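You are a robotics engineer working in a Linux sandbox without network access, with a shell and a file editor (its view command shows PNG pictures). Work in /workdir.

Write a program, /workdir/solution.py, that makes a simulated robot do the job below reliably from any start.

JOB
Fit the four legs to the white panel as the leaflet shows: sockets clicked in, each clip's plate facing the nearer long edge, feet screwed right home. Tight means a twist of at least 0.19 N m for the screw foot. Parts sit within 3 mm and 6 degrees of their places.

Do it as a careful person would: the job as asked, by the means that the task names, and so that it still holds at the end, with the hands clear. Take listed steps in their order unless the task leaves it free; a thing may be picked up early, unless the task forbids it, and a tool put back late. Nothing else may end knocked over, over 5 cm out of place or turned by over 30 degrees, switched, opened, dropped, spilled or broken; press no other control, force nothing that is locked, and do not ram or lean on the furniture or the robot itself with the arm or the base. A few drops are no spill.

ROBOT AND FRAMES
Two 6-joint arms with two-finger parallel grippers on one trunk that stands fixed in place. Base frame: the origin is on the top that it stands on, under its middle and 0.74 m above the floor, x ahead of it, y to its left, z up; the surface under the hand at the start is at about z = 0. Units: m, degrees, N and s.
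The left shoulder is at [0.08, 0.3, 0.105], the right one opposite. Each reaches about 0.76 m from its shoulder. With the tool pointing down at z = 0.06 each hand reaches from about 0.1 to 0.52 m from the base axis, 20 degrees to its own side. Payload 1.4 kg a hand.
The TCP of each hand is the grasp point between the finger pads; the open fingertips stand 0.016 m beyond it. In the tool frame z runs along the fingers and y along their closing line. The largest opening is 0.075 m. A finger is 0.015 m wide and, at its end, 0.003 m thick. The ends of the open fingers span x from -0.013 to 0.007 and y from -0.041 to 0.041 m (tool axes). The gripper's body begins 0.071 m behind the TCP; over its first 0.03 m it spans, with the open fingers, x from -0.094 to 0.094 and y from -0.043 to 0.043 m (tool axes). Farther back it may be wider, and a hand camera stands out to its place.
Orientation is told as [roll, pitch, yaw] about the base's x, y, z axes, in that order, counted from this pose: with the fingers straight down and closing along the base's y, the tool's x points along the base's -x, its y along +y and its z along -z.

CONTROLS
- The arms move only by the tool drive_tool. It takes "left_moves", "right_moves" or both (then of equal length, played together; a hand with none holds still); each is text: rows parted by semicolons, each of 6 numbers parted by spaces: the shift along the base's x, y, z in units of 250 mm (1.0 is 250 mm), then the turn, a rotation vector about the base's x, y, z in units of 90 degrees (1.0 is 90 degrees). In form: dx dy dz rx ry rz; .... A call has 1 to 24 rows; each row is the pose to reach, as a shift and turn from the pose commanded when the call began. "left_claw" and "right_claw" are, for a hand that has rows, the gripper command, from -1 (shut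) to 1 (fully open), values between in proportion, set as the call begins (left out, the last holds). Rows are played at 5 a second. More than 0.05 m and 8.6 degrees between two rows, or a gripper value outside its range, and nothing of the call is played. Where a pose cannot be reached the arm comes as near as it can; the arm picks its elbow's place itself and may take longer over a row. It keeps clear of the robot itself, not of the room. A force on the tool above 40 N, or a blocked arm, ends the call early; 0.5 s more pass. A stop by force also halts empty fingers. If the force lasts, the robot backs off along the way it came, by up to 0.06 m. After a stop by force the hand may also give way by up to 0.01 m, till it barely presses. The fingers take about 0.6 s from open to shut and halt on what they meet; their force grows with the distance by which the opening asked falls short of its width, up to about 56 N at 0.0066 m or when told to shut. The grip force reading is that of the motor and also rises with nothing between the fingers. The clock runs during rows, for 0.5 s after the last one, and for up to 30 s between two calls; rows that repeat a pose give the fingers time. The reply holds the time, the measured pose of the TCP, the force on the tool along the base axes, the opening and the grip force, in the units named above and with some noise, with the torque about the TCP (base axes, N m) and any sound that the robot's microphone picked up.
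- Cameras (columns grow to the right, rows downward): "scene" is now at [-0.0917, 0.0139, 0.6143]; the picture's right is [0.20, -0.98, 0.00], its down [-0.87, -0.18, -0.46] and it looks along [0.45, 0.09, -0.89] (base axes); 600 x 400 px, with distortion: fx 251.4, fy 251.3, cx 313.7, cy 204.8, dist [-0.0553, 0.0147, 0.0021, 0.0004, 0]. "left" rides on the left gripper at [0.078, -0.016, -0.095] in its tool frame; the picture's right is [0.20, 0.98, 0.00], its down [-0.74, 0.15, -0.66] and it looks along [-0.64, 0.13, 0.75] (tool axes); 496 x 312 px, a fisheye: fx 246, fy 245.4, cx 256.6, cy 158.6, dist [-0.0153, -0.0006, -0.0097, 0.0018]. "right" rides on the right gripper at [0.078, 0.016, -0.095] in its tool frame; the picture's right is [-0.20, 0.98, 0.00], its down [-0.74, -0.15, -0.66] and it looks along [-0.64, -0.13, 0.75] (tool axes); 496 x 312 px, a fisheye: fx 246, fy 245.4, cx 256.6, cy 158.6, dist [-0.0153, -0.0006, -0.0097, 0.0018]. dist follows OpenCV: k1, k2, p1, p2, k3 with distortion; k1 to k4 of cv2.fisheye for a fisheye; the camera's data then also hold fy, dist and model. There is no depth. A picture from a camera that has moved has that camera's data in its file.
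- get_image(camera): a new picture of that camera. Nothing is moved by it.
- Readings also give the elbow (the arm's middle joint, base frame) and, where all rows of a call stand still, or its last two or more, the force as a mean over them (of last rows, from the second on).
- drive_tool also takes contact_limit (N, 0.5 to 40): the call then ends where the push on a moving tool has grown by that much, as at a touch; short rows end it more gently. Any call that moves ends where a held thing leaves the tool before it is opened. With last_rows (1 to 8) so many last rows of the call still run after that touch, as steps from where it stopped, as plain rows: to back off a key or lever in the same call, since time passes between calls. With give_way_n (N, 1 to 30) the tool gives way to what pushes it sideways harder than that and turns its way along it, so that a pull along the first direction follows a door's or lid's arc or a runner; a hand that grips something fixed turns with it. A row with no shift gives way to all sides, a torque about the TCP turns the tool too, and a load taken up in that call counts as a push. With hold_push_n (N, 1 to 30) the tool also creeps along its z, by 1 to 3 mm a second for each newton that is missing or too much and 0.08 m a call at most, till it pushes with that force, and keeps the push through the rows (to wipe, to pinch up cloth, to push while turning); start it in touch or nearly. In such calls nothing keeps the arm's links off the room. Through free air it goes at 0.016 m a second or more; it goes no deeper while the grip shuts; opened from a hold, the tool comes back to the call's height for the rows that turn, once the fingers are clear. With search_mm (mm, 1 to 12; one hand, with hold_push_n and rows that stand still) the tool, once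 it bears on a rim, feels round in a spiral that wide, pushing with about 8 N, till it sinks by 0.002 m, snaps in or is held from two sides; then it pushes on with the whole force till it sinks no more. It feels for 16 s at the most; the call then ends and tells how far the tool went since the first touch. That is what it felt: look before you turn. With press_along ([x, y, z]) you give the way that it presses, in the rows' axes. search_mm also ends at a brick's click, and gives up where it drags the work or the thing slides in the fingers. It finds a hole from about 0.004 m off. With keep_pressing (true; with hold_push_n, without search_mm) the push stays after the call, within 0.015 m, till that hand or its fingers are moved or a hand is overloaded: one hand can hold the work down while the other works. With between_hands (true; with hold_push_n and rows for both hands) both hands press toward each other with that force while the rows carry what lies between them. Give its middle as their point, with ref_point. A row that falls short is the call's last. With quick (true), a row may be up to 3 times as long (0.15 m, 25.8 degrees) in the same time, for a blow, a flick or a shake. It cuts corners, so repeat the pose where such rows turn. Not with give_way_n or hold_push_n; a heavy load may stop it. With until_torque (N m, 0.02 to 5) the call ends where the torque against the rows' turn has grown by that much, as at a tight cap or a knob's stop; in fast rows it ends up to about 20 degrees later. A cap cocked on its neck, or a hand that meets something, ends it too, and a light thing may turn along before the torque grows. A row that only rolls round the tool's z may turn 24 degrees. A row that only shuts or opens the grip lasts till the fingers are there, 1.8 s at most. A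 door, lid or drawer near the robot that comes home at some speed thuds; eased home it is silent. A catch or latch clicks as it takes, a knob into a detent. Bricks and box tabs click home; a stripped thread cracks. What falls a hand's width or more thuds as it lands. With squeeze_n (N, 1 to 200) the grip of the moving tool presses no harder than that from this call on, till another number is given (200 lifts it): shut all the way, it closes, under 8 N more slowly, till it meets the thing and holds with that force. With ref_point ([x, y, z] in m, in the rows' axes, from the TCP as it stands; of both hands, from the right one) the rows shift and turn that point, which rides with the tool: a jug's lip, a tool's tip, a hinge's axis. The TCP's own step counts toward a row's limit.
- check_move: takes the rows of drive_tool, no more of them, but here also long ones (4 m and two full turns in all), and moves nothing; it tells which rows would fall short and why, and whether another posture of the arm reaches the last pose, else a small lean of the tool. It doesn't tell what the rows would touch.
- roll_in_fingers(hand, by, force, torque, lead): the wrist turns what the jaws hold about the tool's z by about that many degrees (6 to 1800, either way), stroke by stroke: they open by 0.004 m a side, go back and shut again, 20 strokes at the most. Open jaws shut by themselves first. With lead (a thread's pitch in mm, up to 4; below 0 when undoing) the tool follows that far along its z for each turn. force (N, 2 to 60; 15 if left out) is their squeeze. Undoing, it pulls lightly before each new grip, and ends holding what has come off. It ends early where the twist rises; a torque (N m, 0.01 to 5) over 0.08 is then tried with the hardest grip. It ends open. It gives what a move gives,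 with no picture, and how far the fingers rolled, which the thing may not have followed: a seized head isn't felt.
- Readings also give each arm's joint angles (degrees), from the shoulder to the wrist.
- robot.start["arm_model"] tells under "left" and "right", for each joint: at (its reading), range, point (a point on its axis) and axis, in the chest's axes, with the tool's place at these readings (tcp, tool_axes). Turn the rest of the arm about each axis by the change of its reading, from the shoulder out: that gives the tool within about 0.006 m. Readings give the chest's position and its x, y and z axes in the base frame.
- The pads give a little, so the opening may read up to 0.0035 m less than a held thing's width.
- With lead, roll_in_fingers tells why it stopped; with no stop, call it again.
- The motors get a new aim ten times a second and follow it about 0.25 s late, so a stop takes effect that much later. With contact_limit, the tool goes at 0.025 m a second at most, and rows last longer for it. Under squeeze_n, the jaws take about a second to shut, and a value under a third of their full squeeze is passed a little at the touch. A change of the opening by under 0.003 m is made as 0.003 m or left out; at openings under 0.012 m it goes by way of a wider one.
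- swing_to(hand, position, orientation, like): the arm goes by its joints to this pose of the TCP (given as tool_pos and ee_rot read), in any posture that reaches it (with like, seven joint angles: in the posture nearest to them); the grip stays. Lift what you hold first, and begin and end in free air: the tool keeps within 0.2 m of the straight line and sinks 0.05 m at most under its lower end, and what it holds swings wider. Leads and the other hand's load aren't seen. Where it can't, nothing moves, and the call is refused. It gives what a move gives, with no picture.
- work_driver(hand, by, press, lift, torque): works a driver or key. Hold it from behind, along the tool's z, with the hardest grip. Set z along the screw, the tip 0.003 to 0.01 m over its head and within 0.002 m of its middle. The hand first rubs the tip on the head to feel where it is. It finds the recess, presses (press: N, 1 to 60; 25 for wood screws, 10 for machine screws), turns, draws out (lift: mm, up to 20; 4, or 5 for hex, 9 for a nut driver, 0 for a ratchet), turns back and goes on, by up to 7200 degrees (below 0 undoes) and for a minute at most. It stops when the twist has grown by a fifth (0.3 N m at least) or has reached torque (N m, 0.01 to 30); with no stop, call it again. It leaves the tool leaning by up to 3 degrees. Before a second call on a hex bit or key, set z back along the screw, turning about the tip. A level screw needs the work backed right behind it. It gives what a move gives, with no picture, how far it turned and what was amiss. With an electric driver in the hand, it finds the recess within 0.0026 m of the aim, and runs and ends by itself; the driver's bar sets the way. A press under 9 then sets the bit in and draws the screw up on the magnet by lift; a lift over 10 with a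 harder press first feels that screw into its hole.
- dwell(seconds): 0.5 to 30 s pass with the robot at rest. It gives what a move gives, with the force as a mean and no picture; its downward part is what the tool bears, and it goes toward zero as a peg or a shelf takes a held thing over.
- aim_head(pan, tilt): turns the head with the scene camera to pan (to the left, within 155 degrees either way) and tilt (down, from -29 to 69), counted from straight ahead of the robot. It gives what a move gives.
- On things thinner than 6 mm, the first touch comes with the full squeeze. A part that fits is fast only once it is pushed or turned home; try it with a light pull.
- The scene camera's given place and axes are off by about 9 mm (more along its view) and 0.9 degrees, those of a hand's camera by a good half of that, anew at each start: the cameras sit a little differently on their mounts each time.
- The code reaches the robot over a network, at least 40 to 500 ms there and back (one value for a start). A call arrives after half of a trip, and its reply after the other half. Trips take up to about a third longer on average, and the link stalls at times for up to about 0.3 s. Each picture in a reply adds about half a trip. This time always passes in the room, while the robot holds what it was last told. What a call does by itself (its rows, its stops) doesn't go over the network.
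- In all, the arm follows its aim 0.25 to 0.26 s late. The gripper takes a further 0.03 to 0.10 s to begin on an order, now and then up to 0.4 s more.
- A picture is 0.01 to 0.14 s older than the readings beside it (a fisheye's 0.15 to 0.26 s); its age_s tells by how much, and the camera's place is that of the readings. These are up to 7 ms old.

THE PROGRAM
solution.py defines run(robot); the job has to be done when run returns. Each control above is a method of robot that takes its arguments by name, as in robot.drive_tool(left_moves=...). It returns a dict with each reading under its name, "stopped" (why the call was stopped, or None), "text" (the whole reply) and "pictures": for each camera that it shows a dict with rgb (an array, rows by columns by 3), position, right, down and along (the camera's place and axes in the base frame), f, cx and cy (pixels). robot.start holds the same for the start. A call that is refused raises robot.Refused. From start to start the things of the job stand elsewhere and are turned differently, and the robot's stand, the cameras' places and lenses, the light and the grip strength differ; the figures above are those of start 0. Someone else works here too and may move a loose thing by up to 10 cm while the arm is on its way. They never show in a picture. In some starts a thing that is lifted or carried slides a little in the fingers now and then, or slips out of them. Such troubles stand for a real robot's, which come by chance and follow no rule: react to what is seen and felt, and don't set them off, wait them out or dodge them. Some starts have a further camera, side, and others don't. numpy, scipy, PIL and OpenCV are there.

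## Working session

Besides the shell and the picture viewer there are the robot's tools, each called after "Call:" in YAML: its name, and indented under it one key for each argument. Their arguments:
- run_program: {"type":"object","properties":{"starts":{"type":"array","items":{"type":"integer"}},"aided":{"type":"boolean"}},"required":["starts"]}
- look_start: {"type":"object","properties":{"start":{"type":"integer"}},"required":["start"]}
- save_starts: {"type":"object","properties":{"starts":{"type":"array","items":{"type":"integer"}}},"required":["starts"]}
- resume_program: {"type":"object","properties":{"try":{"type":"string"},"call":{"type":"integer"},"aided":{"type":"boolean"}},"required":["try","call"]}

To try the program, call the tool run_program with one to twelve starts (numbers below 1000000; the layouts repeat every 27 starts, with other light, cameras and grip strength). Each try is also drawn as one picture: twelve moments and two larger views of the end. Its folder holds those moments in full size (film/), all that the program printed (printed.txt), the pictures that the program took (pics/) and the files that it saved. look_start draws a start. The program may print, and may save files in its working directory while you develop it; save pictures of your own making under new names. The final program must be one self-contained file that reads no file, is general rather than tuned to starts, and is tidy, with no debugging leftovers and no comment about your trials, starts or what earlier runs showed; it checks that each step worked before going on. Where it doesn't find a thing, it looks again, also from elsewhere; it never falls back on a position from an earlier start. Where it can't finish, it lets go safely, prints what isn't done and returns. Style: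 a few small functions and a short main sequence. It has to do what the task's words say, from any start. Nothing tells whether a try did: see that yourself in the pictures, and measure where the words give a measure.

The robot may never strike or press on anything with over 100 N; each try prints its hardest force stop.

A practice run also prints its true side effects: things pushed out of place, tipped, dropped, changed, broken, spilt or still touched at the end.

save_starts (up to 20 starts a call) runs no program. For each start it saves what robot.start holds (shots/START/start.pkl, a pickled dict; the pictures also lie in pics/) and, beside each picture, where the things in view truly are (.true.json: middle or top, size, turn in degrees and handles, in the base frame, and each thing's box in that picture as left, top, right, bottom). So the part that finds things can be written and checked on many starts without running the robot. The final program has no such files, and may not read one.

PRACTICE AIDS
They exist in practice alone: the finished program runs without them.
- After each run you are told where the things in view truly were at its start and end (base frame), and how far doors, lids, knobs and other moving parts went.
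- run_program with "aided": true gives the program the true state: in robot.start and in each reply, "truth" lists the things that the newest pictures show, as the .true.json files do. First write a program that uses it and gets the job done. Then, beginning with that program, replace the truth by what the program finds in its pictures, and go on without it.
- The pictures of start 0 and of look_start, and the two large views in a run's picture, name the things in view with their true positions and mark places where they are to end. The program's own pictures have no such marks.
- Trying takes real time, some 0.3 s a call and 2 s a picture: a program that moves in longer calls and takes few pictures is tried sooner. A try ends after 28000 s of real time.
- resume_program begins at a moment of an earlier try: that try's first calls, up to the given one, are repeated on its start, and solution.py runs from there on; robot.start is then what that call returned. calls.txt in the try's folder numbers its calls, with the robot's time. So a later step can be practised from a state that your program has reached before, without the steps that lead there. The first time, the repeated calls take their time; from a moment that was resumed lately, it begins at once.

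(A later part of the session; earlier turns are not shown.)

```bash
cd /workdir; cat src/a_geom.py src/b_view.py src/c_arm.py src/d_room.py
```

```text
"""Fits four legs (socket, tube, plinth clip and screw foot) to the white panel."""
import cv2
import numpy as np
from scipy import ndimage
from scipy.spatial.transform import Rotation


class Failed(Exception):
    """A step that could not be done."""


# ---------------------------------------------------------------- poses (4 x 4, metres and degrees)

def shift(x=0., y=0., z=0.):
    """The pose that shifts; arrays give a stack of poses."""
    pose = np.tile(np.eye(4), np.broadcast(x, y, z).shape + (1, 1))
    pose[..., 0, 3], pose[..., 1, 3], pose[..., 2, 3] = x, y, z
    return pose


def turn(x=0., y=0., z=0.):
    """The pose that turns by a rotation vector; arrays give a stack of poses."""
    vector = np.stack(np.broadcast_arrays(x, y, z), -1)
    pose = np.tile(np.eye(4), vector.shape[:-1] + (1, 1))
    matrices = Rotation.from_rotvec(vector.reshape(-1, 3), degrees=True).as_matrix()
    pose[..., :3, :3] = matrices.reshape(vector.shape[:-1] + (3, 3))
    return pose


def place(pose):
    return pose[..., :3, 3]


def apply(pose, points):
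    return np.asarray(points) @ pose[..., :3, :3].swapaxes(-1, -2) + pose[..., None, :3, 3]


def turn_between(a, b):
    """The rotation vector, in the base's axes, that leads from pose a to pose b."""
    return Rotation.from_matrix(b[..., :3, :3] @ a[..., :3, :3].swapaxes(-1, -2)).as_rotvec(degrees=True)


def yaw_of(pose):
    return np.degrees(np.arctan2(pose[..., 1, 0], pose[..., 0, 0]))


def norm(vectors):
    return np.linalg.norm(vectors, axis=-1)


def circle(radius, z=0., count=24, start=0, end=360):
    angles = np.radians(np.linspace(start, end, count, endpoint=False))
    return np.stack(np.broadcast_arrays(radius * np.cos(angles), radius * np.sin(angles), z), -1)


def lattice(*axes):
    return np.stack(np.meshgrid(*axes, indexing='ij'), -1).reshape(-1, len(axes))


def solve(residuals, x, rounds=4):
    """Gauss-Newton that discounts outliers. Unknowns and residuals are in units of their expected size."""
    for _ in range(rounds):
        r = residuals(x)
        slopes = np.array([(residuals(x + step) - r) / 1e-3 for step in 1e-3 * np.eye(len(x))])
        weighted = slopes / (1 + (r / 2) ** 2)
        x = x - np.linalg.solve(weighted @ slopes.T + np.eye(len(x)), weighted @ r + x)
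    return x


inv = np.linalg.inv

# ---------------------------------------------------------------- the arms' geometry

FINGERS_DOWN = turn(y=180)
SHOULDERS = {'left': np.array([0.06, 0.3, 0.105]), 'right': np.array([0.06, -0.3, 0.105])}
JOINT_RANGE = np.array([[-146, -88, 2, -88, -88, -118], [146, 118, 175, 88, 88, 118]])
LINKS = [shift(x=0.02), shift(z=0.264), shift(-0.06, 0, 0.245), shift(z=0.074), shift(), shift(0.044, 0, 0.1663)]


def link_poses(side, joints):
    """The poses at the ends of the six links; the last is the tool's."""
    pose, poses = shift(*SHOULDERS[side]), []
    for angle, axis, link in zip(np.moveaxis(joints, -1, 0), 'zyyyxz', LINKS):
        pose = pose @ turn(**{axis: angle}) @ link
        poses.append(pose)
    return poses


def tool_at(side, joints):
    return link_poses(side, joints)[-1]


def joints_for(side, tool):
    """The joint angles for a pose of the tool, or nan where the arm is too short."""
    x, y, z = np.moveaxis(place(tool @ inv(LINKS[-1])) - SHOULDERS[side], -1, 0)
    swing = np.degrees(np.arctan2(y, x))
    wrist = (turn(z=-swing) @ tool)[..., :3, :3]
    pitch = np.arctan2(wrist[..., 0, 2], wrist[..., 2, 2]) % (2 * np.pi)
    x, z = np.hypot(x, y) - 0.02 - 0.074 * np.sin(pitch), z - 0.074 * np.cos(pitch)
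    upper, lower = 0.264, np.hypot(0.06, 0.245)
    cosine = (x * x + z * z - upper ** 2 - lower ** 2) / (2 * upper * lower)
    bend = np.arccos(np.where(abs(cosine) <= 1, cosine, np.nan))
    shoulder = np.arctan2(x, z) - np.arctan2(lower * np.sin(bend), upper + lower * np.cos(bend))
    elbow = bend + np.arctan2(0.06, 0.245)
    return np.degrees(np.stack([np.radians(swing), shoulder, elbow, pitch - shoulder - elbow,
                                -np.arcsin(wrist[..., 1, 2].clip(-1, 1)),
                                np.arctan2(wrist[..., 1, 0], wrist[..., 1, 1])], -1))


def joint_room(joints):
    """Degrees left to the nearest end of a joint's range."""
    return np.nan_to_num(np.minimum(joints - JOINT_RANGE[0], JOINT_RANGE[1] - joints).min(-1), nan=-99)


# ---------------------------------------------------------------- pictures

RED, BLUE = 0, 2


def sample(image, pixels):
    return ndimage.map_coordinates(image, [pixels[..., 1], pixels[..., 0]], order=1, mode='nearest')


def given_pose(picture):
    pose = shift(*picture['position'])
    pose[:3, :3] = np.transpose([picture['right'], picture['down'], picture['along']])
    return pose


class View:
    """A picture with its lens, its pose and a map of the pixels that show the room."""

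    def __init__(self, picture, pose):
        self.lens, self.pose, self.over_wood = picture, pose, True
        self.rgb = cv2.GaussianBlur(picture['rgb'].astype(np.float32), (0, 0), 0.7)
        rows, columns = np.indices(self.rgb.shape[:2])
        self.free = np.zeros(rows.shape, np.uint8)
        self.free[3:-3, 3:-3] = 1
        if picture['model'] == 'fisheye':
            self.free[np.hypot(columns - picture['cx'], rows - picture['cy']) > 1.03 * picture['f']] = 0

    def project(self, points, pose=None):
        x, y, z = np.moveaxis(apply(inv(self.pose if pose is None else pose), points), -1, 0)
        k, radius = self.lens['dist'], np.hypot(x, y) + 1e-9
        if self.lens['model'] == 'fisheye':
            angle = np.minimum(np.arctan2(radius, z), 1.4)
            scale = angle * np.polyval([k[3], k[2], k[1], k[0], 1], angle ** 2) / radius
            x, y = x * scale, y * scale
        else:
            z = np.maximum(z, radius / 5)
            x, y, r2 = x / z, y / z, (radius / z) ** 2
            scale = np.polyval([k[4], k[1], k[0], 1], r2) + 2 * (k[2] * y + k[3] * x)
            x, y = x * scale + k[3] * r2, y * scale + k[2] * r2
        return np.stack([self.lens['cx'] + self.lens['f'] * x, self.lens['cy'] + self.lens['fy'] * y], -1)

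    def shows(self, pixels):
        return sample(self.free, pixels) > 0

    def hide(self, points, margin=3):
        """Rules out the pixels of a convex body."""
        hull = cv2.convexHull(np.int32(self.project(points).round()))
        cv2.fillConvexPoly(self.free, hull, 0)
        cv2.polylines(self.free, [hull], True, 0, 2 * margin)

    def rise(self, dark, light, channel):
        """The rise in brightness from some pixels to others, and their mean brightness."""
        if channel is None:
            (red, _), (blue, level) = self.rise(dark, light, RED), self.rise(dark, light, BLUE)
            return np.hypot(red, blue), level
        dark, light = sample(self.rgb[..., channel], dark), sample(self.rgb[..., channel], light)
        return light - dark, (light + dark) / 2

    def edges(self, points, outwards, along, reach, channel):
        """Seeks a rise in a channel (None: any change) across an outline: gives pixels, normals and rises."""
        pixels = self.project(points)
        tangents = self.project(points + 1e-4 * along) - pixels
        normals = tangents[:, ::-1] * [1, -1] / (norm(tangents)[:, None] + 1e-12)
        normals *= np.sign(((self.project(points + 1e-4 * outwards) - pixels) * normals).sum(1))[:, None]
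        steps = np.arange(-reach - 1, reach + 1.1, 0.5)
        across = pixels[:, None] + steps[:, None] * normals[:, None]
        rises = self.rise(across[:, :-2], across[:, 2:], channel)[0]
        best = rises[:, 1:-1].argmax(1) + 1
        before, peak, after = (rises[np.arange(len(best)), best + k] for k in (-1, 0, 1))
        offsets = steps[best + 1] + 0.25 * np.clip((before - after) / (before - 2 * peak + after - 1e-6), -2, 2)
        found = pixels + offsets[:, None] * normals
        sure = self.shows(pixels) & self.shows(found) & (peak >= np.maximum(before, after))
        return found, normals, peak * sure


# ---------------------------------------------------------------- the arms

OPEN = 0.075
FINGER = [(0.016, -0.001, 0.003), (0, -0.015, 0.005), (-0.02, -0.035, 0.011), (-0.04, -0.06, 0.018),
          (-0.055, -0.095, 0.026), (-0.085, -0.095, 0.028)]  # cross sections: z, back edge, thickness
STIFFNESS = np.array([80, 80, 80, 10, 10, 10])  # N m per radian
FRICTION = np.array([0.2, 0.35, 0.5, 0.3, 0.3, 0.3])  # how far each joint trails its aim
BACKLASH = np.array([0.14, 0.01, 0.01, 0.02, 0.05, 0.05])  # play that the readings do not show


def box(xs, ys, zs):
    return lattice(xs, ys, zs)


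def hand_blocks(width):
    """The fingers and their slide as convex blocks in the tool's frame."""
    blocks = [box([-0.095, 0.007], [-0.045, 0.045], [-0.085, -0.07])]
    for side in (-1, 1):
        cuts = [box([back, 0.007], side * (width / 2 + np.array([0, thick])), [z]) for z, back, thick in FINGER]
        blocks += [np.vstack(pair) for pair in zip(cuts, cuts[1:])]
    return blocks


def gravity_load(joints):
    """The torque that the arm's own weight puts on each joint."""
    shoulder, elbow, wrist = np.moveaxis(np.sin(np.radians(np.cumsum(joints[..., 1:4], -1) - [0, 14, 0])), -1, 0)
    loads = np.cumsum([1.6 * wrist, 5.1 * elbow, 8.4 * shoulder], 0)[::-1]
    return np.stack([0 * wrist, *loads, 0 * wrist, 0 * wrist], -1)


class Arm:
    """One arm. Its poses are true ones: the readings corrected by the calibration."""

    def __init__(self, robot, side):
        self.robot, self.side, self.sign = robot, side, np.sign(SHOULDERS[side][1])
        self.offsets, self.sag, self.play = np.zeros((3, 6))
        self.base = self.mount = np.eye(4)
        self.joints = self.aim = self.held = None
        self.read(robot.start, anew=True)

    def read(self, reply, anew=False):
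        """Takes in a reply; anew tells that the robot has changed the aim by itself."""
        reading = shift(*reply[self.side + '_tool_pos'])
        reading[:3, :3] = Rotation.from_euler('xyz', reply[self.side + '_ee_rot'], degrees=True).as_matrix()
        joints = joints_for(self.side, reading @ FINGERS_DOWN)
        if self.joints is not None:
            self.play = np.clip(self.play + joints - self.joints, -BACKLASH, BACKLASH)
        self.joints, self.reply = joints, reply
        self.aim = joints if anew or reply['stopped'] else self.aim
        self.width = reply[self.side + '_grip_width']
        self.force, self.torque = (np.array(reply[self.side + name]) for name in ('_wrist_force', '_torque'))
        return reply

    def links(self, joints):
        return [self.base @ link for link in link_poses(self.side, joints + self.offsets + self.sag * gravity_load(joints))]

    def true_tool(self, joints):
        return self.links(joints)[-1]

    @property
    def tool(self):
        return self.true_tool(self.joints - self.play)

    def readings_for(self, tool):
        joints = joints_for(self.side, inv(self.base) @ tool) - self.offsets
        return joints - self.sag * gravity_load(joints - self.sag * gravity_load(joints))

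    def drive(self, aims, width=None, **options):
        """One call through the given joint aims."""
        start, poses = tool_at(self.side, self.aim), tool_at(self.side, np.array(aims))
        if not np.isfinite(poses).all():
            raise Failed('a pose is out of the %s arm\'s reach' % self.side)
        rows = np.hstack([(place(poses) - place(start)) / 0.25, turn_between(start, poses) / 90])
        options[self.side + '_moves'] = '; '.join(' '.join('%.6f' % value for value in row) for row in rows)
        if width is not None:
            options[self.side + '_claw'] = float(np.clip(2 * width / OPEN - 1, -1, 1))
        self.aim = aims[-1]
        return self.read(self.robot.drive_tool(**options))

    def follow(self, path, step=0.04, **options):
        """Goes through a list of joint angles; tells whether it got to the end."""
        corners = np.vstack([self.aim, path])
        fine = np.vstack([np.linspace(a, b, 40) for a, b in zip(corners, corners[1:])])
        poses = tool_at(self.side, fine)
        steps = np.maximum(norm(np.diff(place(poses), axis=0)) / step, norm(turn_between(poses[:-1], poses[1:])) / 7)
        way = np.r_[0, np.cumsum(steps)]
        marks = np.linspace(0, way[-1], int(way[-1]) + 2)[1:]
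        aims = np.transpose([np.interp(marks, way, column) for column in fine.T])
        for first in range(0, len(aims), 24):
            if self.drive(aims[first:first + 24], **options)['stopped']:
                return False
        return True

    def step_to(self, tool):
        """A short move that allows for the joints' friction."""
        error = self.readings_for(tool) - (self.joints - self.play)
        way = np.sign(error) * (abs(error) > 0.06)
        return self.drive([self.aim + way * (abs(error) + np.maximum(0, 0.6 * FRICTION - way * (self.aim - self.joints)))])

    def slide_to(self, tool, step=0.012):
        """Goes straight to a pose, step by step; tells whether nothing held it up."""
        start, way, turned = self.tool, place(tool) - place(self.tool), turn_between(self.tool, tool)
        for part in np.linspace(0, 1, 2 + int(max(norm(way) / step, norm(turned) / 4)))[1:]:
            pose = turn(*part * turned) @ start
            pose[:3, 3] = place(start) + part * way
            if self.step_to(pose)['stopped'] or (place(pose) - place(self.tool)) @ way > (0.004 + step / 5) * norm(way):
                return False
        return True

    def settle(self, tool, within=0.0007, tries=6):
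        for _ in range(tries):
            if norm(place(self.tool) - place(tool)) < within and norm(turn_between(self.tool, tool)) < 1:
                break
            self.step_to(tool)

    def lead(self, joints, point, force, moment=0):
        """How far the aims must lead the joints for a force at a point, and a moment."""
        links = self.links(joints)
        pivots = [SHOULDERS[self.side]] + [place(link) for link in links]
        return np.degrees(np.stack([(link[..., :3, axis] * (np.cross(point - pivot, force) + moment)).sum(-1)
                                    for link, pivot, axis in zip(links, pivots, (2, 1, 1, 1, 0, 2))], -1) / STIFFNESS)

    def push(self, force):
        """Presses the held part down from where it stands; gives the reply's text."""
        aim = self.joints + self.lead(self.joints, place(self.tool @ self.held.pose), [0, 0, -force])
        return self.drive([*np.linspace(self.aim, aim, 4)[1:], aim])['text']

    def grip(self, width, squeeze=200):
        self.drive([self.aim], width, squeeze_n=squeeze)

    def look(self):
        """A view from the hand's camera, with the fingers ruled out."""
        self.drive([self.aim])
        picture = self.robot.get_image(camera=self.side)['pictures'][self.side]
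        view = View(picture, None)
        view.joints = self.joints - self.play
        view.on_tool = inv(tool_at(self.side, self.joints)) @ given_pose(picture)
        view.width = self.width
        return self.locate(view)

    def camera_pose(self, view):
        return self.true_tool(view.joints) @ view.on_tool @ self.mount

    def locate(self, view, margin=3):
        view.pose, view.tool = self.camera_pose(view), self.true_tool(view.joints)
        for block in hand_blocks(view.width):
            view.hide(apply(view.tool, block), margin)
        return view


# ---------------------------------------------------------------- keeping clear of things

def block(x, y, top, half_x=0., half_y=0., radius=0., yaw=0.):
    """An obstacle: an upright box with rounded corners that stands on the table."""
    return [x, y, top, half_x, half_y, radius, np.radians(yaw)]


def gaps(points, blocks):
    """The distance from each point to the nearest obstacle; below 0 inside."""
    x, y, z = np.moveaxis(np.asarray(points, np.float32), -1, 0)
    nearest = z
    for x0, y0, top, half_x, half_y, radius, yaw in np.array(blocks, np.float32):
        a = abs((x - x0) * np.cos(yaw) + (y - y0) * np.sin(yaw)) - half_x
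        b = abs((y - y0) * np.cos(yaw) - (x - x0) * np.sin(yaw)) - half_y
        aside, above = np.sqrt(a.clip(0) ** 2 + b.clip(0) ** 2) - radius, z - top
        nearest = np.minimum(nearest, np.sqrt(aside.clip(0) ** 2 + above.clip(0) ** 2)
                             + np.maximum(aside, above).clip(None, 0))
    return nearest


def balls(start, end, radius, count):
    return np.c_[np.linspace(start, end, count), np.full(count, radius)]


def finger_balls(width):
    """The fingers as balls (x, y, z, radius) in the tool's frame."""
    rows = []
    for side in (-1, 1):
        for z, back, thick in FINGER[:5]:
            y, count = side * (width + thick) / 2, 2 + int((0.007 - back) / 0.02)
            rows.append(balls([0.007 - thick / 2, y, z], [back + thick / 2, y, z], thick / 2, count))
    return np.vstack(rows)


def body_balls(side):
    """The rest of the hand, with its camera."""
    camera = [0.08, -0.016 * np.sign(SHOULDERS[side][1]), -0.1]
    return np.vstack([balls([x, -0.032, -0.084], [x, 0.032, -0.084], 0.014, 4) for x in (-0.005, -0.03, -0.058, -0.083)]
                     + [balls([-0.044, 0, -0.11], [-0.044, 0, -0.2], 0.036, 4),
                        balls([0.01, 0, -0.107], camera, 0.01, 4), balls(camera, camera, 0.022, 1)])


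ARM_BALLS = {1: balls([0, 0, -0.1], [0, 0, 0], 0.05, 2), 2: balls([0, 0, -0.2], [0, 0, 0], 0.04, 5),
             3: balls([0, 0, 0], [-0.06, 0, 0], 0.038, 3)}  # by link
STANDS = [block(0, 0, 0.7, radius=0.045)] + [block(x, y, top, *size) for x, y, _ in SHOULDERS.values()
                                             for top, size in ((0.14, (0.015, 0.01, 0.035)), (0.02, (0.036, 0.1)))]
RACKS = block(0.3, 0.1, 0.027, 1, 1)  # they look like the table, so they are taken to be everywhere


def ball_gaps(poses, shape, blocks):
    return (gaps(apply(poses, shape[:, :3]), blocks) - shape[:, 3]).min(-1)


def clearance(arm, joints, blocks, width=OPEN, load=None):
    """How far the arm, and the balls of its load, stay from the obstacles."""
    links = arm.links(joints)
    fingers = np.vstack([finger_balls(width)] + ([] if load is None else [load]))
    return np.min([ball_gaps(links[-1], fingers, blocks + STANDS),
                   ball_gaps(links[-1], body_balls(arm.side), blocks + STANDS + [RACKS])]
                  + [ball_gaps(links[k], link, blocks + STANDS[:1]) for k, link in ARM_BALLS.items()], 0)


def plan_way(arm, goal, blocks, load=None):
    """Joint angles that lead to the goal through free air, by up to three random points between."""
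    start, random = arm.joints, np.random.default_rng(0)
    parts = np.linspace(0, 1, 17)[:, None]
    ends = clearance(arm, np.array([start, goal]), blocks, arm.width, load)
    for vias, count in (0, 1), (1, 150), (2, 300), (2, 600), (3, 600):
        between = np.linspace(start, goal, vias + 2)[1:-1] if vias != 2 else np.array([start, goal])
        lifts = random.normal([0, -8, 15, -25, 0, 0], [10, 12, 15, 15, 12, 12], (count, vias, 6))
        between = np.clip(between + lifts * random.uniform(0.3, 1.5, (count, vias, 1)), *(JOINT_RANGE + [[4], [-4]]))
        ways = np.concatenate([np.tile(start, (count, 1, 1)), between, np.tile(goal, (count, 1, 1))], 1)
        ways = ways[np.argsort((abs(np.diff(ways, axis=1)) @ [2, 2, 2, 1, 1, 0.5]).sum(1))]
        for group in np.array_split(ways, count // 25 + 1):
            steps = (group[:, :-1, None] * (1 - parts) + group[:, 1:, None] * parts).reshape(len(group), -1, 6)
            tips = place(tool_at(arm.side, steps))
            wanted = np.min([np.full(tips.shape[:2], 0.025), ends[0] - 0.002 + 0.2 * norm(tips - tips[:, :1]),
                             ends[1] - 0.002 + 0.2 * norm(tips - tips[:, -1:])], 0)
            free = (clearance(arm, steps, blocks, arm.width, load) >= wanted).all(1)
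            if free.any():
                return group[free.argmax(), 1:]
    raise Failed('no free way for the %s arm' % arm.side)
```

```bash
cd /workdir; cat src/e_cal.py src/f_parts.py src/g_grasp.py
```

```text
# ---------------------------------------------------------------- the panel, and calibration on it

PANEL_TOP, PANEL_HALF = 0.018, (0.12, 0.15)
HOLES = np.array([[0.07, -0.1, 0], [0.07, 0.1, 0], [-0.07, -0.1, 0], [-0.07, 0.1, 0]])
HOLE_RADIUS = 0.0073
CELL = 0.004
MAP = lattice(np.arange(-0.12, 0.72, CELL), np.arange(-0.68, 0.96, CELL)).reshape(210, -1, 2)


def map_points(z):
    return np.dstack([MAP, np.full(MAP.shape[:2], z)]).reshape(-1, 3)


def from_above(view, z):
    """The view's colours on a level map at height z, and the cells that it shows."""
    pixels = view.project(map_points(z)).reshape(MAP.shape).astype(np.float32)
    return cv2.remap(view.rgb, pixels, None, cv2.INTER_LINEAR), view.shows(pixels)


def head_view(robot, pan, tilt):
    robot.aim_head(pan=pan, tilt=tilt)
    picture = robot.get_image(camera='scene')['pictures']['scene']
    return View(picture, given_pose(picture))


def find_panel(view):
    """The rough pose of the white oblong with wood around it, or None."""
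    rgb, seen = from_above(view, PANEL_TOP)
    blue = rgb[..., BLUE] / (rgb[..., RED] + 1)
    wood = np.median(blue[seen & (MAP[..., 0] > 0) & (MAP[..., 0] < 0.45) & (abs(MAP[..., 1]) < 0.5)])
    white = np.float32(seen & (blue > 1.35 * wood) & (rgb[..., RED] > 0.6 * np.median(rgb[seen][:, RED])))
    cells = np.c_[lattice(*[np.arange(-50, 51) * CELL] * 2), np.zeros(101 ** 2)]
    fits = []
    for yaw in range(-20, 21, 2):
        beyond = (abs(apply(turn(z=-yaw), cells)[:, :2]) - PANEL_HALF).max(1).reshape(101, 101)
        inside, around = (beyond < 0) & (beyond > -0.03), (beyond > 0) & (beyond < 0.025)
        score = cv2.filter2D(white, -1, inside / inside.sum() - around / around.sum(), borderType=cv2.BORDER_CONSTANT)
        fits.append((score.max(), yaw, *MAP.reshape(-1, 2)[score.argmax()]))
    score, yaw, x, y = max(fits)
    return shift(x, y, PANEL_TOP) @ turn(z=yaw) if score > 0.5 else None


def panel_outline(panel, eye):
    """Points on the holes' rims and the panel's edges, with the ways to the white side and along them."""
    rim = circle(1, count=16)
    points, inwards = [hole + HOLE_RADIUS * rim for hole in HOLES], [rim] * 4
    for axis, sign in (0, 1), (0, -1), (1, 1), (1, -1):
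        out, along = sign * np.eye(3)[axis], np.eye(3)[1 - axis]
        steps = np.linspace(0.03, PANEL_HALF[1 - axis] - 0.01, 10)
        if axis == 1 or (place(inv(panel) @ eye) - PANEL_HALF[axis] * out) @ out < 0:  # the long sides are white too
            points.append(PANEL_HALF[axis] * out + np.r_[steps, -steps][:, None] * along)
            inwards.append(np.tile(-out, (20, 1)))
    return np.vstack(points), np.vstack(inwards), np.cross(np.vstack(inwards), [0, 0, 1])


def panel_edges(view, panel, reach):
    """Measures the panel's outline: points in its frame, the pixels where they show and the normals there."""
    points, inwards, along = panel_outline(panel, view.pose)
    rotation = panel[:3, :3].T
    found, normals, rise = view.edges(apply(panel, points), inwards @ rotation, along @ rotation, reach, BLUE)
    return points[rise > 8], found[rise > 8], normals[rise > 8]


def panel_holes(view, panel, reach):
    """As panel_edges, for the holes' middles alone, which can be told from much farther off."""
    blue = view.rgb[..., BLUE]
    around = cv2.morphologyEx(blue, cv2.MORPH_CLOSE, cv2.getStructuringElement(cv2.MORPH_ELLIPSE, (29, 29)))
    _, labels, stats, middles = cv2.connectedComponentsWithStats(np.uint8(blue < 0.72 * around))
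    spots = [np.full(2, -999.)]
    for k, (_, _, width, height, area) in enumerate(stats):
        if 12 < area < 600 and area > 0.55 * width * height:
            ring = sample(blue, middles[k] + circle(max(width, height) / 2 + 4)[:, :2])
            if ring.std() < 0.08 * ring.mean() and ring.mean() > np.percentile(blue, 60):
                spots.append(middles[k])
    spots, expected = np.array(spots), view.project(apply(panel, HOLES))
    slides = (spots[:, None] - expected).reshape(-1, 2)
    misses = norm(expected[:, None] + slides[:, None, None] - spots)
    best = np.argmin(misses.min(2).clip(0, 15).sum(1) + 10 * (norm(slides) / reach) ** 2)
    met = misses[best].min(1) < 15
    met &= met.sum() >= 3
    found = spots[misses[best].argmin(1)[met]]
    return np.repeat(HOLES[met], 2, 0), np.repeat(found, 2, 0), np.tile(np.eye(2), (met.sum(), 1))


def fingertips(arm, views):
    """The tips of the open fingers in the tool's frame, and their pixels: what stays dark in all views."""
    tips = np.array([[0.005, side * (OPEN / 2 + 0.0014), 0.015] for side in (-1, 1)])
    still, pixels = np.percentile([view.rgb[..., RED] for view in views], 70, axis=0).astype(np.float32), []
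    for corner in np.int32(views[0].project(tips, views[0].on_tool)) - [45, 30]:
        patch = cv2.resize(still[corner[1]:corner[1] + 80, corner[0]:corner[0] + 90], None, fx=4, fy=4)
        labels = ndimage.label(patch < (np.percentile(patch[-20:], 10) + np.percentile(patch[:160], 60)) / 2)[0]
        rows, columns = np.nonzero(labels == np.bincount(labels[-1])[1:].argmax() + 1)
        pixels.append(corner + np.array([columns[rows < rows.min() + 8].mean(), rows.min() - 0.5]) / 4 - 0.375)
    return tips, np.array(pixels)


def calibration_postures(arm, panel, blocks, lens, count=9):
    """Postures, as unlike as may be, from which the hand's camera sees all four holes."""
    bearing = np.degrees(np.arctan2(*(place(panel) - SHOULDERS[arm.side])[1::-1]))
    joints = np.random.default_rng(1).uniform([bearing - 60, -35, 30, 30, -40, -105], [bearing + 60, 50, 130, 84, 40, 105],
                                              (40000, 6))
    joints = joints[gravity_load(joints)[:, 1] > 1]  # with less load, the shoulder falls through its play
    cameras = tool_at(arm.side, joints) @ lens.on_tool
    pixels = lens.project(apply(panel, HOLES), cameras)
    roomy = ndimage.distance_transform_edt(lens.free) > 12
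    good = sample(np.uint8(roomy), pixels).all(1) & (place(cameras)[:, 2] < 0.3)
    good &= norm(place(cameras) - place(panel)) < 0.42
    joints = joints[good]
    joints = joints[clearance(arm, joints, blocks) > 0.03]
    if len(joints) < count:
        raise Failed('the %s hand has no view of the panel' % arm.side)
    chosen = [np.argmin(norm(joints - arm.joints))]
    while len(chosen) < count:
        chosen.append(norm((joints[:, None] - joints[chosen]) / joints.std(0)).min(1).argmax())
    return sorted(joints[chosen], key=lambda q: q[5])


def calibrate(views, rough):
    """Fits each arm's joint offsets, sag and camera mount to its views of the panel; gives the panel's pose."""
    tips = {arm: fingertips(arm, views[arm]) for arm in views}

    def adopt(x):
        for arm, own in zip(views, x[3:].reshape(-1, 20)):
            arm.offsets = own[:6] * [1.5, 0.7, 1, 2, 2, 3.5]
            arm.sag = np.r_[0, [0.03, 0.09, 0.15] + own[6:9] * [0.03, 0.06, 0.12], 0, 0]
            arm.mount = shift(*own[9:12] * 0.004) @ turn(*own[12:15] * 0.5)
            stand = shift(*SHOULDERS[arm.side])
            arm.base = stand @ shift(*own[15:18] * 0.003) @ turn(*own[18:] * 0.5 - [0, 0.5]) @ inv(stand)
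        return shift(*x[:2] * 0.01) @ rough @ turn(z=x[2] * 2)

    def residuals(x):
        panel = adopt(x)
        misses = [((view.project(apply(panel, points), arm.camera_pose(view)) - found) * normals).sum(1) / noise
                  for arm, view, (points, found, normals) in marks]
        for arm, (points, found) in tips.items():
            view = views[arm][0]
            misses += [(view.project(points, view.on_tool @ arm.mount) - found).ravel() / 2] * 40
        return np.concatenate(misses)

    x = np.zeros(3 + 20 * len(views))
    for measure, reach, noise in (panel_holes, 40, 8), (panel_holes, 15, 2), (panel_edges, 4, 1), (panel_edges, 2, 1):
        panel = adopt(x)
        marks = [(arm, view, measure(view, panel, reach)) for arm in views for view in views[arm]]
        x = solve(residuals, x)
        panel = adopt(x)
        for arm, view, _ in marks:
            view.pose = arm.camera_pose(view)
    misses = abs(residuals(x))
    DEBUG('cal', np.median(misses) * noise, len(misses), place(adopt(x)), x[2] * 2, x[3:].reshape(-1, 20).round(1), misses[-164:-156] * 2)
    if np.median(misses) > 1 or len(misses) < 50 * len(marks):
        raise Failed('the hands\' views of the panel do not agree')
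    return adopt(x)


# ---------------------------------------------------------------- the parts and their outlines

# A part's frame has its origin in the middle of its lower end and z along its axis; a clip's plate faces +x.
PROFILES = {'socket': [[(0.007, 0), (0.007, 0.012)], [(0.0268, 0.0125), (0.0268, 0.016)], [(0.0196, 0.016), (0.0196, 0.04)]],
            'tube': [[(0.0158, 0), (0.0158, 0.095)]],
            'foot': [[(0.0105, 0), (0.0105, 0.024)], [(0.0256, 0.024), (0.0256, 0.0355), (0.023, 0.038)]]}  # convex pieces: (radius, z)
HEIGHT = {'panel': 0, 'socket': 0.04, 'tube': 0.095, 'clip': 0.018, 'foot': 0.038}
RESTING = {'socket': 0.028, 'tube': 0.048, 'clip': 0.036, 'foot': 0.02}  # the height of a loose part's middle
CLIP = [0.0165, 0.0205, 0.006, 0.0263, 0.030, 0.0218]
RING = [0.0153]
MOUTH = {'socket': 0.017, 'tube': 0.0122}


def sides(corners, spacing=0.004):
    """Points along a line of corners, and its direction at each."""
    pairs = [(a + part * (b - a), (b - a) / norm(b - a)) for a, b in zip(corners, corners[1:])
             for count in [max(1, round(norm(b - a) / spacing))] for part in (np.arange(count) + 0.5) / count]
    return np.array(pairs).swapaxes(0, 1)


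def silhouette(kind, eye):
    """The outline of a round part as seen from a point in its frame."""
    sight = ([0, 0, HEIGHT[kind] / 2] - eye) / norm([0, 0, HEIGHT[kind] / 2] - eye)
    across = np.linalg.svd([sight])[2][1:].T

    def flat(points):
        return np.float32((points - eye) @ across / ((points - eye) @ sight)[:, None])

    pieces = [np.vstack([circle(radius, z, 40) for radius, z in piece]) for piece in PROFILES[kind]]
    hulls = [piece[cv2.convexHull(flat(piece), returnPoints=False).ravel()] for piece in pieces]
    outline = []
    for hull in hulls:
        points, along = sides(np.vstack([hull, hull[:1]]))
        outwards = np.cross(along, points - eye)
        outwards *= np.sign(((points - hull.mean(0)) * outwards).sum(1))[:, None] / norm(outwards)[:, None]
        others = [flat(other) for other in hulls if other is not hull]
        bare = [all(cv2.pointPolygonTest(other, spot, False) < 0 for other in others) for spot in flat(points).tolist()]
        outline.append(np.array([points, outwards, along])[:, bare])
    return np.concatenate(outline, 1)


def outline(kind, eye):
    """Points where a part shows an edge, the ways to its brighter side, and the ways along it."""
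    top = HEIGHT[kind]
    if kind == 'panel':
        return panel_outline(np.eye(4), shift(*eye))
    if kind == 'clip':
        inner, outer, neck, back, front, half = CLIP
        corners = np.vstack([circle(inner, top, 14, 0, 158), circle(outer, top, 14, 147, 12),
                             [[x, y, top] for x, y in [(outer, neck), (back, neck), (back, half), (front, half), (front, 0)]]])
        points, along = sides(corners)
        half = np.array([points, np.cross(along, [0, 0, 1]), along])
        return np.concatenate([half, half * [1, -1, 1]], 1)
    edges = silhouette(kind, eye)
    if kind == 'foot':
        return edges
    rim = circle(1, 0, 24)
    mouth = np.array([MOUTH[kind] * rim + [0, 0, top], rim, np.cross(rim, [0, 0, 1])])
    if kind == 'tube':  # its top is a bright ring
        ring = np.array([RING[0] * rim + [0, 0, top], -rim, np.cross(rim, [0, 0, 1])])
        edges = np.concatenate([edges[:, edges[0, :, 2] < top - 0.002], ring[:, rim @ eye > 0.03]], 1)
    return np.concatenate([edges, mouth], 1)


def outline_in(view, kind, pose):
    points, outwards, along = outline(kind, place(inv(pose) @ view.pose))
    return points, outwards @ pose[:3, :3].T, along @ pose[:3, :3].T


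def channel_of(view, kind):
    """A clip is bluer than wood; against other things any change of colour has to do."""
    return {'panel': BLUE, 'clip': BLUE if view.over_wood else None}.get(kind, RED)


def contrast(views, kind, pose, slides, blur=2.5):
    """How well the views show the part's outline at the pose, for each of some slides of it."""
    total, count = 0, 0
    for view in views:
        points, outwards, _ = outline_in(view, kind, pose)
        points = apply(pose, points)
        pixels = view.project(points)
        normals = view.project(points + 1e-4 * outwards) - pixels
        normals *= blur / (norm(normals)[:, None] + 1e-12)
        pixels = view.project(points + slides[:, None])
        rise, level = view.rise(pixels - normals, pixels + normals, channel_of(view, kind))
        seen = view.shows(pixels + normals) & view.shows(pixels - normals)
        total = total + (np.clip(rise / (level + 10) / (0.35 if kind == 'clip' else 0.6), -1, 1) * seen).sum(1)
        count = count + 0.7 * seen.sum(1) + 0.3 * len(points)
    return total / count


def refine(views, kind, pose, freedom, reaches=(6, 3, 2)):
    """Fits the part's outline to the edges in the views; freedom holds the expected shifts and turns."""
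    middle = shift(z=HEIGHT[kind] / 2)
    free = np.nonzero(freedom)[0]

    def moved(x):
        change = np.zeros(6)
        change[free] = x[:len(free)] * np.array(freedom)[free]
        return shift(*change[:3]) @ pose @ middle @ turn(*change[3:]) @ inv(middle)

    def residuals(x):
        now, slips = moved(x), np.r_[x[len(free):], 0, 0].reshape(-1, 2) * 0.7
        return np.concatenate([((view.project(apply(now, points)) + slip - found) * normals).sum(1)
                               for slip, (view, points, found, normals) in zip(slips, marks)]) / (0.35 * reach)

    x = np.zeros(len(free) + 2 * len(views) - 2)  # all views but the last may be a little off
    for reach in reaches:
        marks, now, count = [], moved(x), 0
        for view in views:
            points, outwards, along = outline_in(view, kind, now)
            found, normals, rise = view.edges(apply(now, points), outwards, along, reach + (view is not views[-1]),
                                              channel_of(view, kind))
            marks.append((view, points[rise > 4], found[rise > 4], normals[rise > 4]))
            count += 0.7 * view.shows(found).sum() + 0.3 * len(points)
        x = solve(residuals, x, 3)
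    return moved(x), (1 / (1 + residuals(x) ** 2)).sum() / count


def find_part(views, kind, near, reach=0.02):
    """The pose of a part that lies near a point, and how much of its outline the views bear out."""
    steps = np.arange(-reach, reach + 1e-6, 0.0025 if kind == 'clip' else 0.004)
    slides = lattice(steps, steps, [0] if kind == 'clip' else [-0.008, 0, 0.008])
    turns = {'socket': [np.eye(4)] + [turn(*33 * way) for way in circle(1, count=8)],
             'clip': turn(z=np.arange(0, 360, 12))}.get(kind, [np.eye(4)])
    guesses = []
    for turned in turns:
        pose = shift(*near) @ turned @ shift(z=-HEIGHT[kind] / 2)
        scores = contrast(views, kind, pose, slides)
        guesses.append((scores.max(), shift(*slides[scores.argmax()]) @ pose))
    guesses.sort(key=lambda guess: -guess[0])
    freedom = [0.005] * 3 + {'socket': [8, 8, 0], 'tube': [1, 1, 0], 'clip': [3, 3, 8], 'foot': [3, 3, 0]}[kind]
    return max((refine(views, kind, pose, freedom, (5, 4, 3, 2)) for _, pose in guesses[:3]), key=lambda fit: fit[1])


# ---------------------------------------------------------------- choosing a grasp

GRIP_WIDTH = {'socket': 0.039, 'tube': 0.032, 'clip': 0.041, 'foot': 0.051}
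TIP_HEIGHT = {'socket': 0.023, 'tube': 0.05, 'clip': 0.006, 'foot': 0.028}  # of the fingertips on the part
LEANS = np.arange(-45, 66, 5)
SPINS = np.arange(0, 360, 10)
LIFT = 0.045


class Part:
    def __init__(self, kind, pose):
        self.kind, self.pose = kind, pose

    @property
    def middle(self):
        return place(self.pose @ shift(z=HEIGHT[self.kind] / 2))

    def blocks(self):
        if self.kind == 'clip':
            x, y, top = place(self.pose @ shift(0.028, 0, 0.018))
            return [block(x, y, top, 0.002, 0.022, yaw=yaw_of(self.pose)),
                    block(*place(self.pose @ shift(z=0.018)), radius=0.021)]
        lean = np.hypot(*self.pose[:2, 2])
        return [block(*place(self.pose @ shift(z=z)) + [0, 0, lean * radius], radius=radius)
                for piece in PROFILES[self.kind] for radius, z in piece[1:2]]

    def balls(self):
        ends = apply(self.pose, [[0, 0, min(0.016, HEIGHT[self.kind] / 2)], [0, 0, HEIGHT[self.kind] - 0.012]])
        return balls(*ends, {'clip': 0.034, 'tube': 0.018}.get(self.kind, 0.028), 5)

    def hide_in(self, view, lowest=0):
        for piece in PROFILES.get(self.kind, [[(0.036, 0), (0.036, 0.018)]]):
            view.hide(apply(self.pose, np.vstack([circle(radius, max(z, lowest)) for radius, z in piece])))


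def grasps(kind):
    """Poses of the tool in a part's frame, by lean and by spin about its axis."""
    leans, spins = LEANS[:, None], SPINS[None]
    deeper = np.where(kind == 'tube', 0.01, 0.) + 0 * leans
    on_axis = shift(-0.002 + 0.004 * (leans < 0), 0, deeper - 0.015)
    return turn(z=spins) @ shift(z=TIP_HEIGHT[kind] + deeper) @ turn(y=-leans) @ FINGERS_DOWN @ on_axis


def opening(kind):
    return min(GRIP_WIDTH[kind] + 0.018, OPEN)


def backed(tool, by):
    return tool @ shift(z=-by)


def risks(arm, tools, blocks, width, push=0):
    """How awkward it is to pass through each list of tool poses, and push at the first; inf where it cannot be done."""
    joints = arm.readings_for(np.stack(tools))
    room = joint_room(joints).min(0)
    able = room > 3
    if push and able.any():
        lead = arm.lead(joints[0, able], place(tools[0][able]), [0, 0, -push])
        room[able] = np.minimum(room[able], joint_room(joints[0, able] + lead) + 2)
        able = room > 3
    risk = np.full(room.shape, np.inf)
    if able.any():
        joints = joints[:, able]
        free = clearance(arm, joints, blocks, width).min(0)
        awkward = (joints[0, :, 4] / 50) ** 2 + (joints[0, :, 5] / 100) ** 2 + (np.ptp(joints, axis=0).max(1) / 40) ** 4
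        awkward += 2 * (gravity_load(joints[0])[:, 1] < 0.5)
        risk[able] = np.where(free > -0.001, 8 * np.exp(-free / 0.004) + 4 * np.exp(-room[able] / 5) + awkward, np.inf)
    return risk


def grasp_risks(arm, kind, pose, blocks, lift=LIFT, back=0.07, push=0):
    """The risk of each grasp of a part at a pose, with the ways straight up and straight back from there."""
    tools = pose @ grasps(kind)
    aside = abs((SPINS + 90) % 180 - 90) * (kind == 'clip')  # the fingers must miss both a clip's plate and its gap
    risk = np.full(tools.shape[:2], np.inf)
    tools = tools[:, aside <= 20]
    way = [tools, shift(z=lift / 2) @ tools, shift(z=lift) @ tools] + [backed(tools, back / k) for k in (1, 2) if back]
    risk[:, aside <= 20] = risks(arm, way, blocks, opening(kind), push)
    return risk + (aside / 25) ** 2 + ((LEANS[:, None] - 15) / 35) ** 2


def paired(kind, pick, put):
    """The risks of picking a part up and putting it down; a round part may be put down at any spin."""
    return pick + (put if kind == 'clip' else put.min(1, keepdims=True))
```

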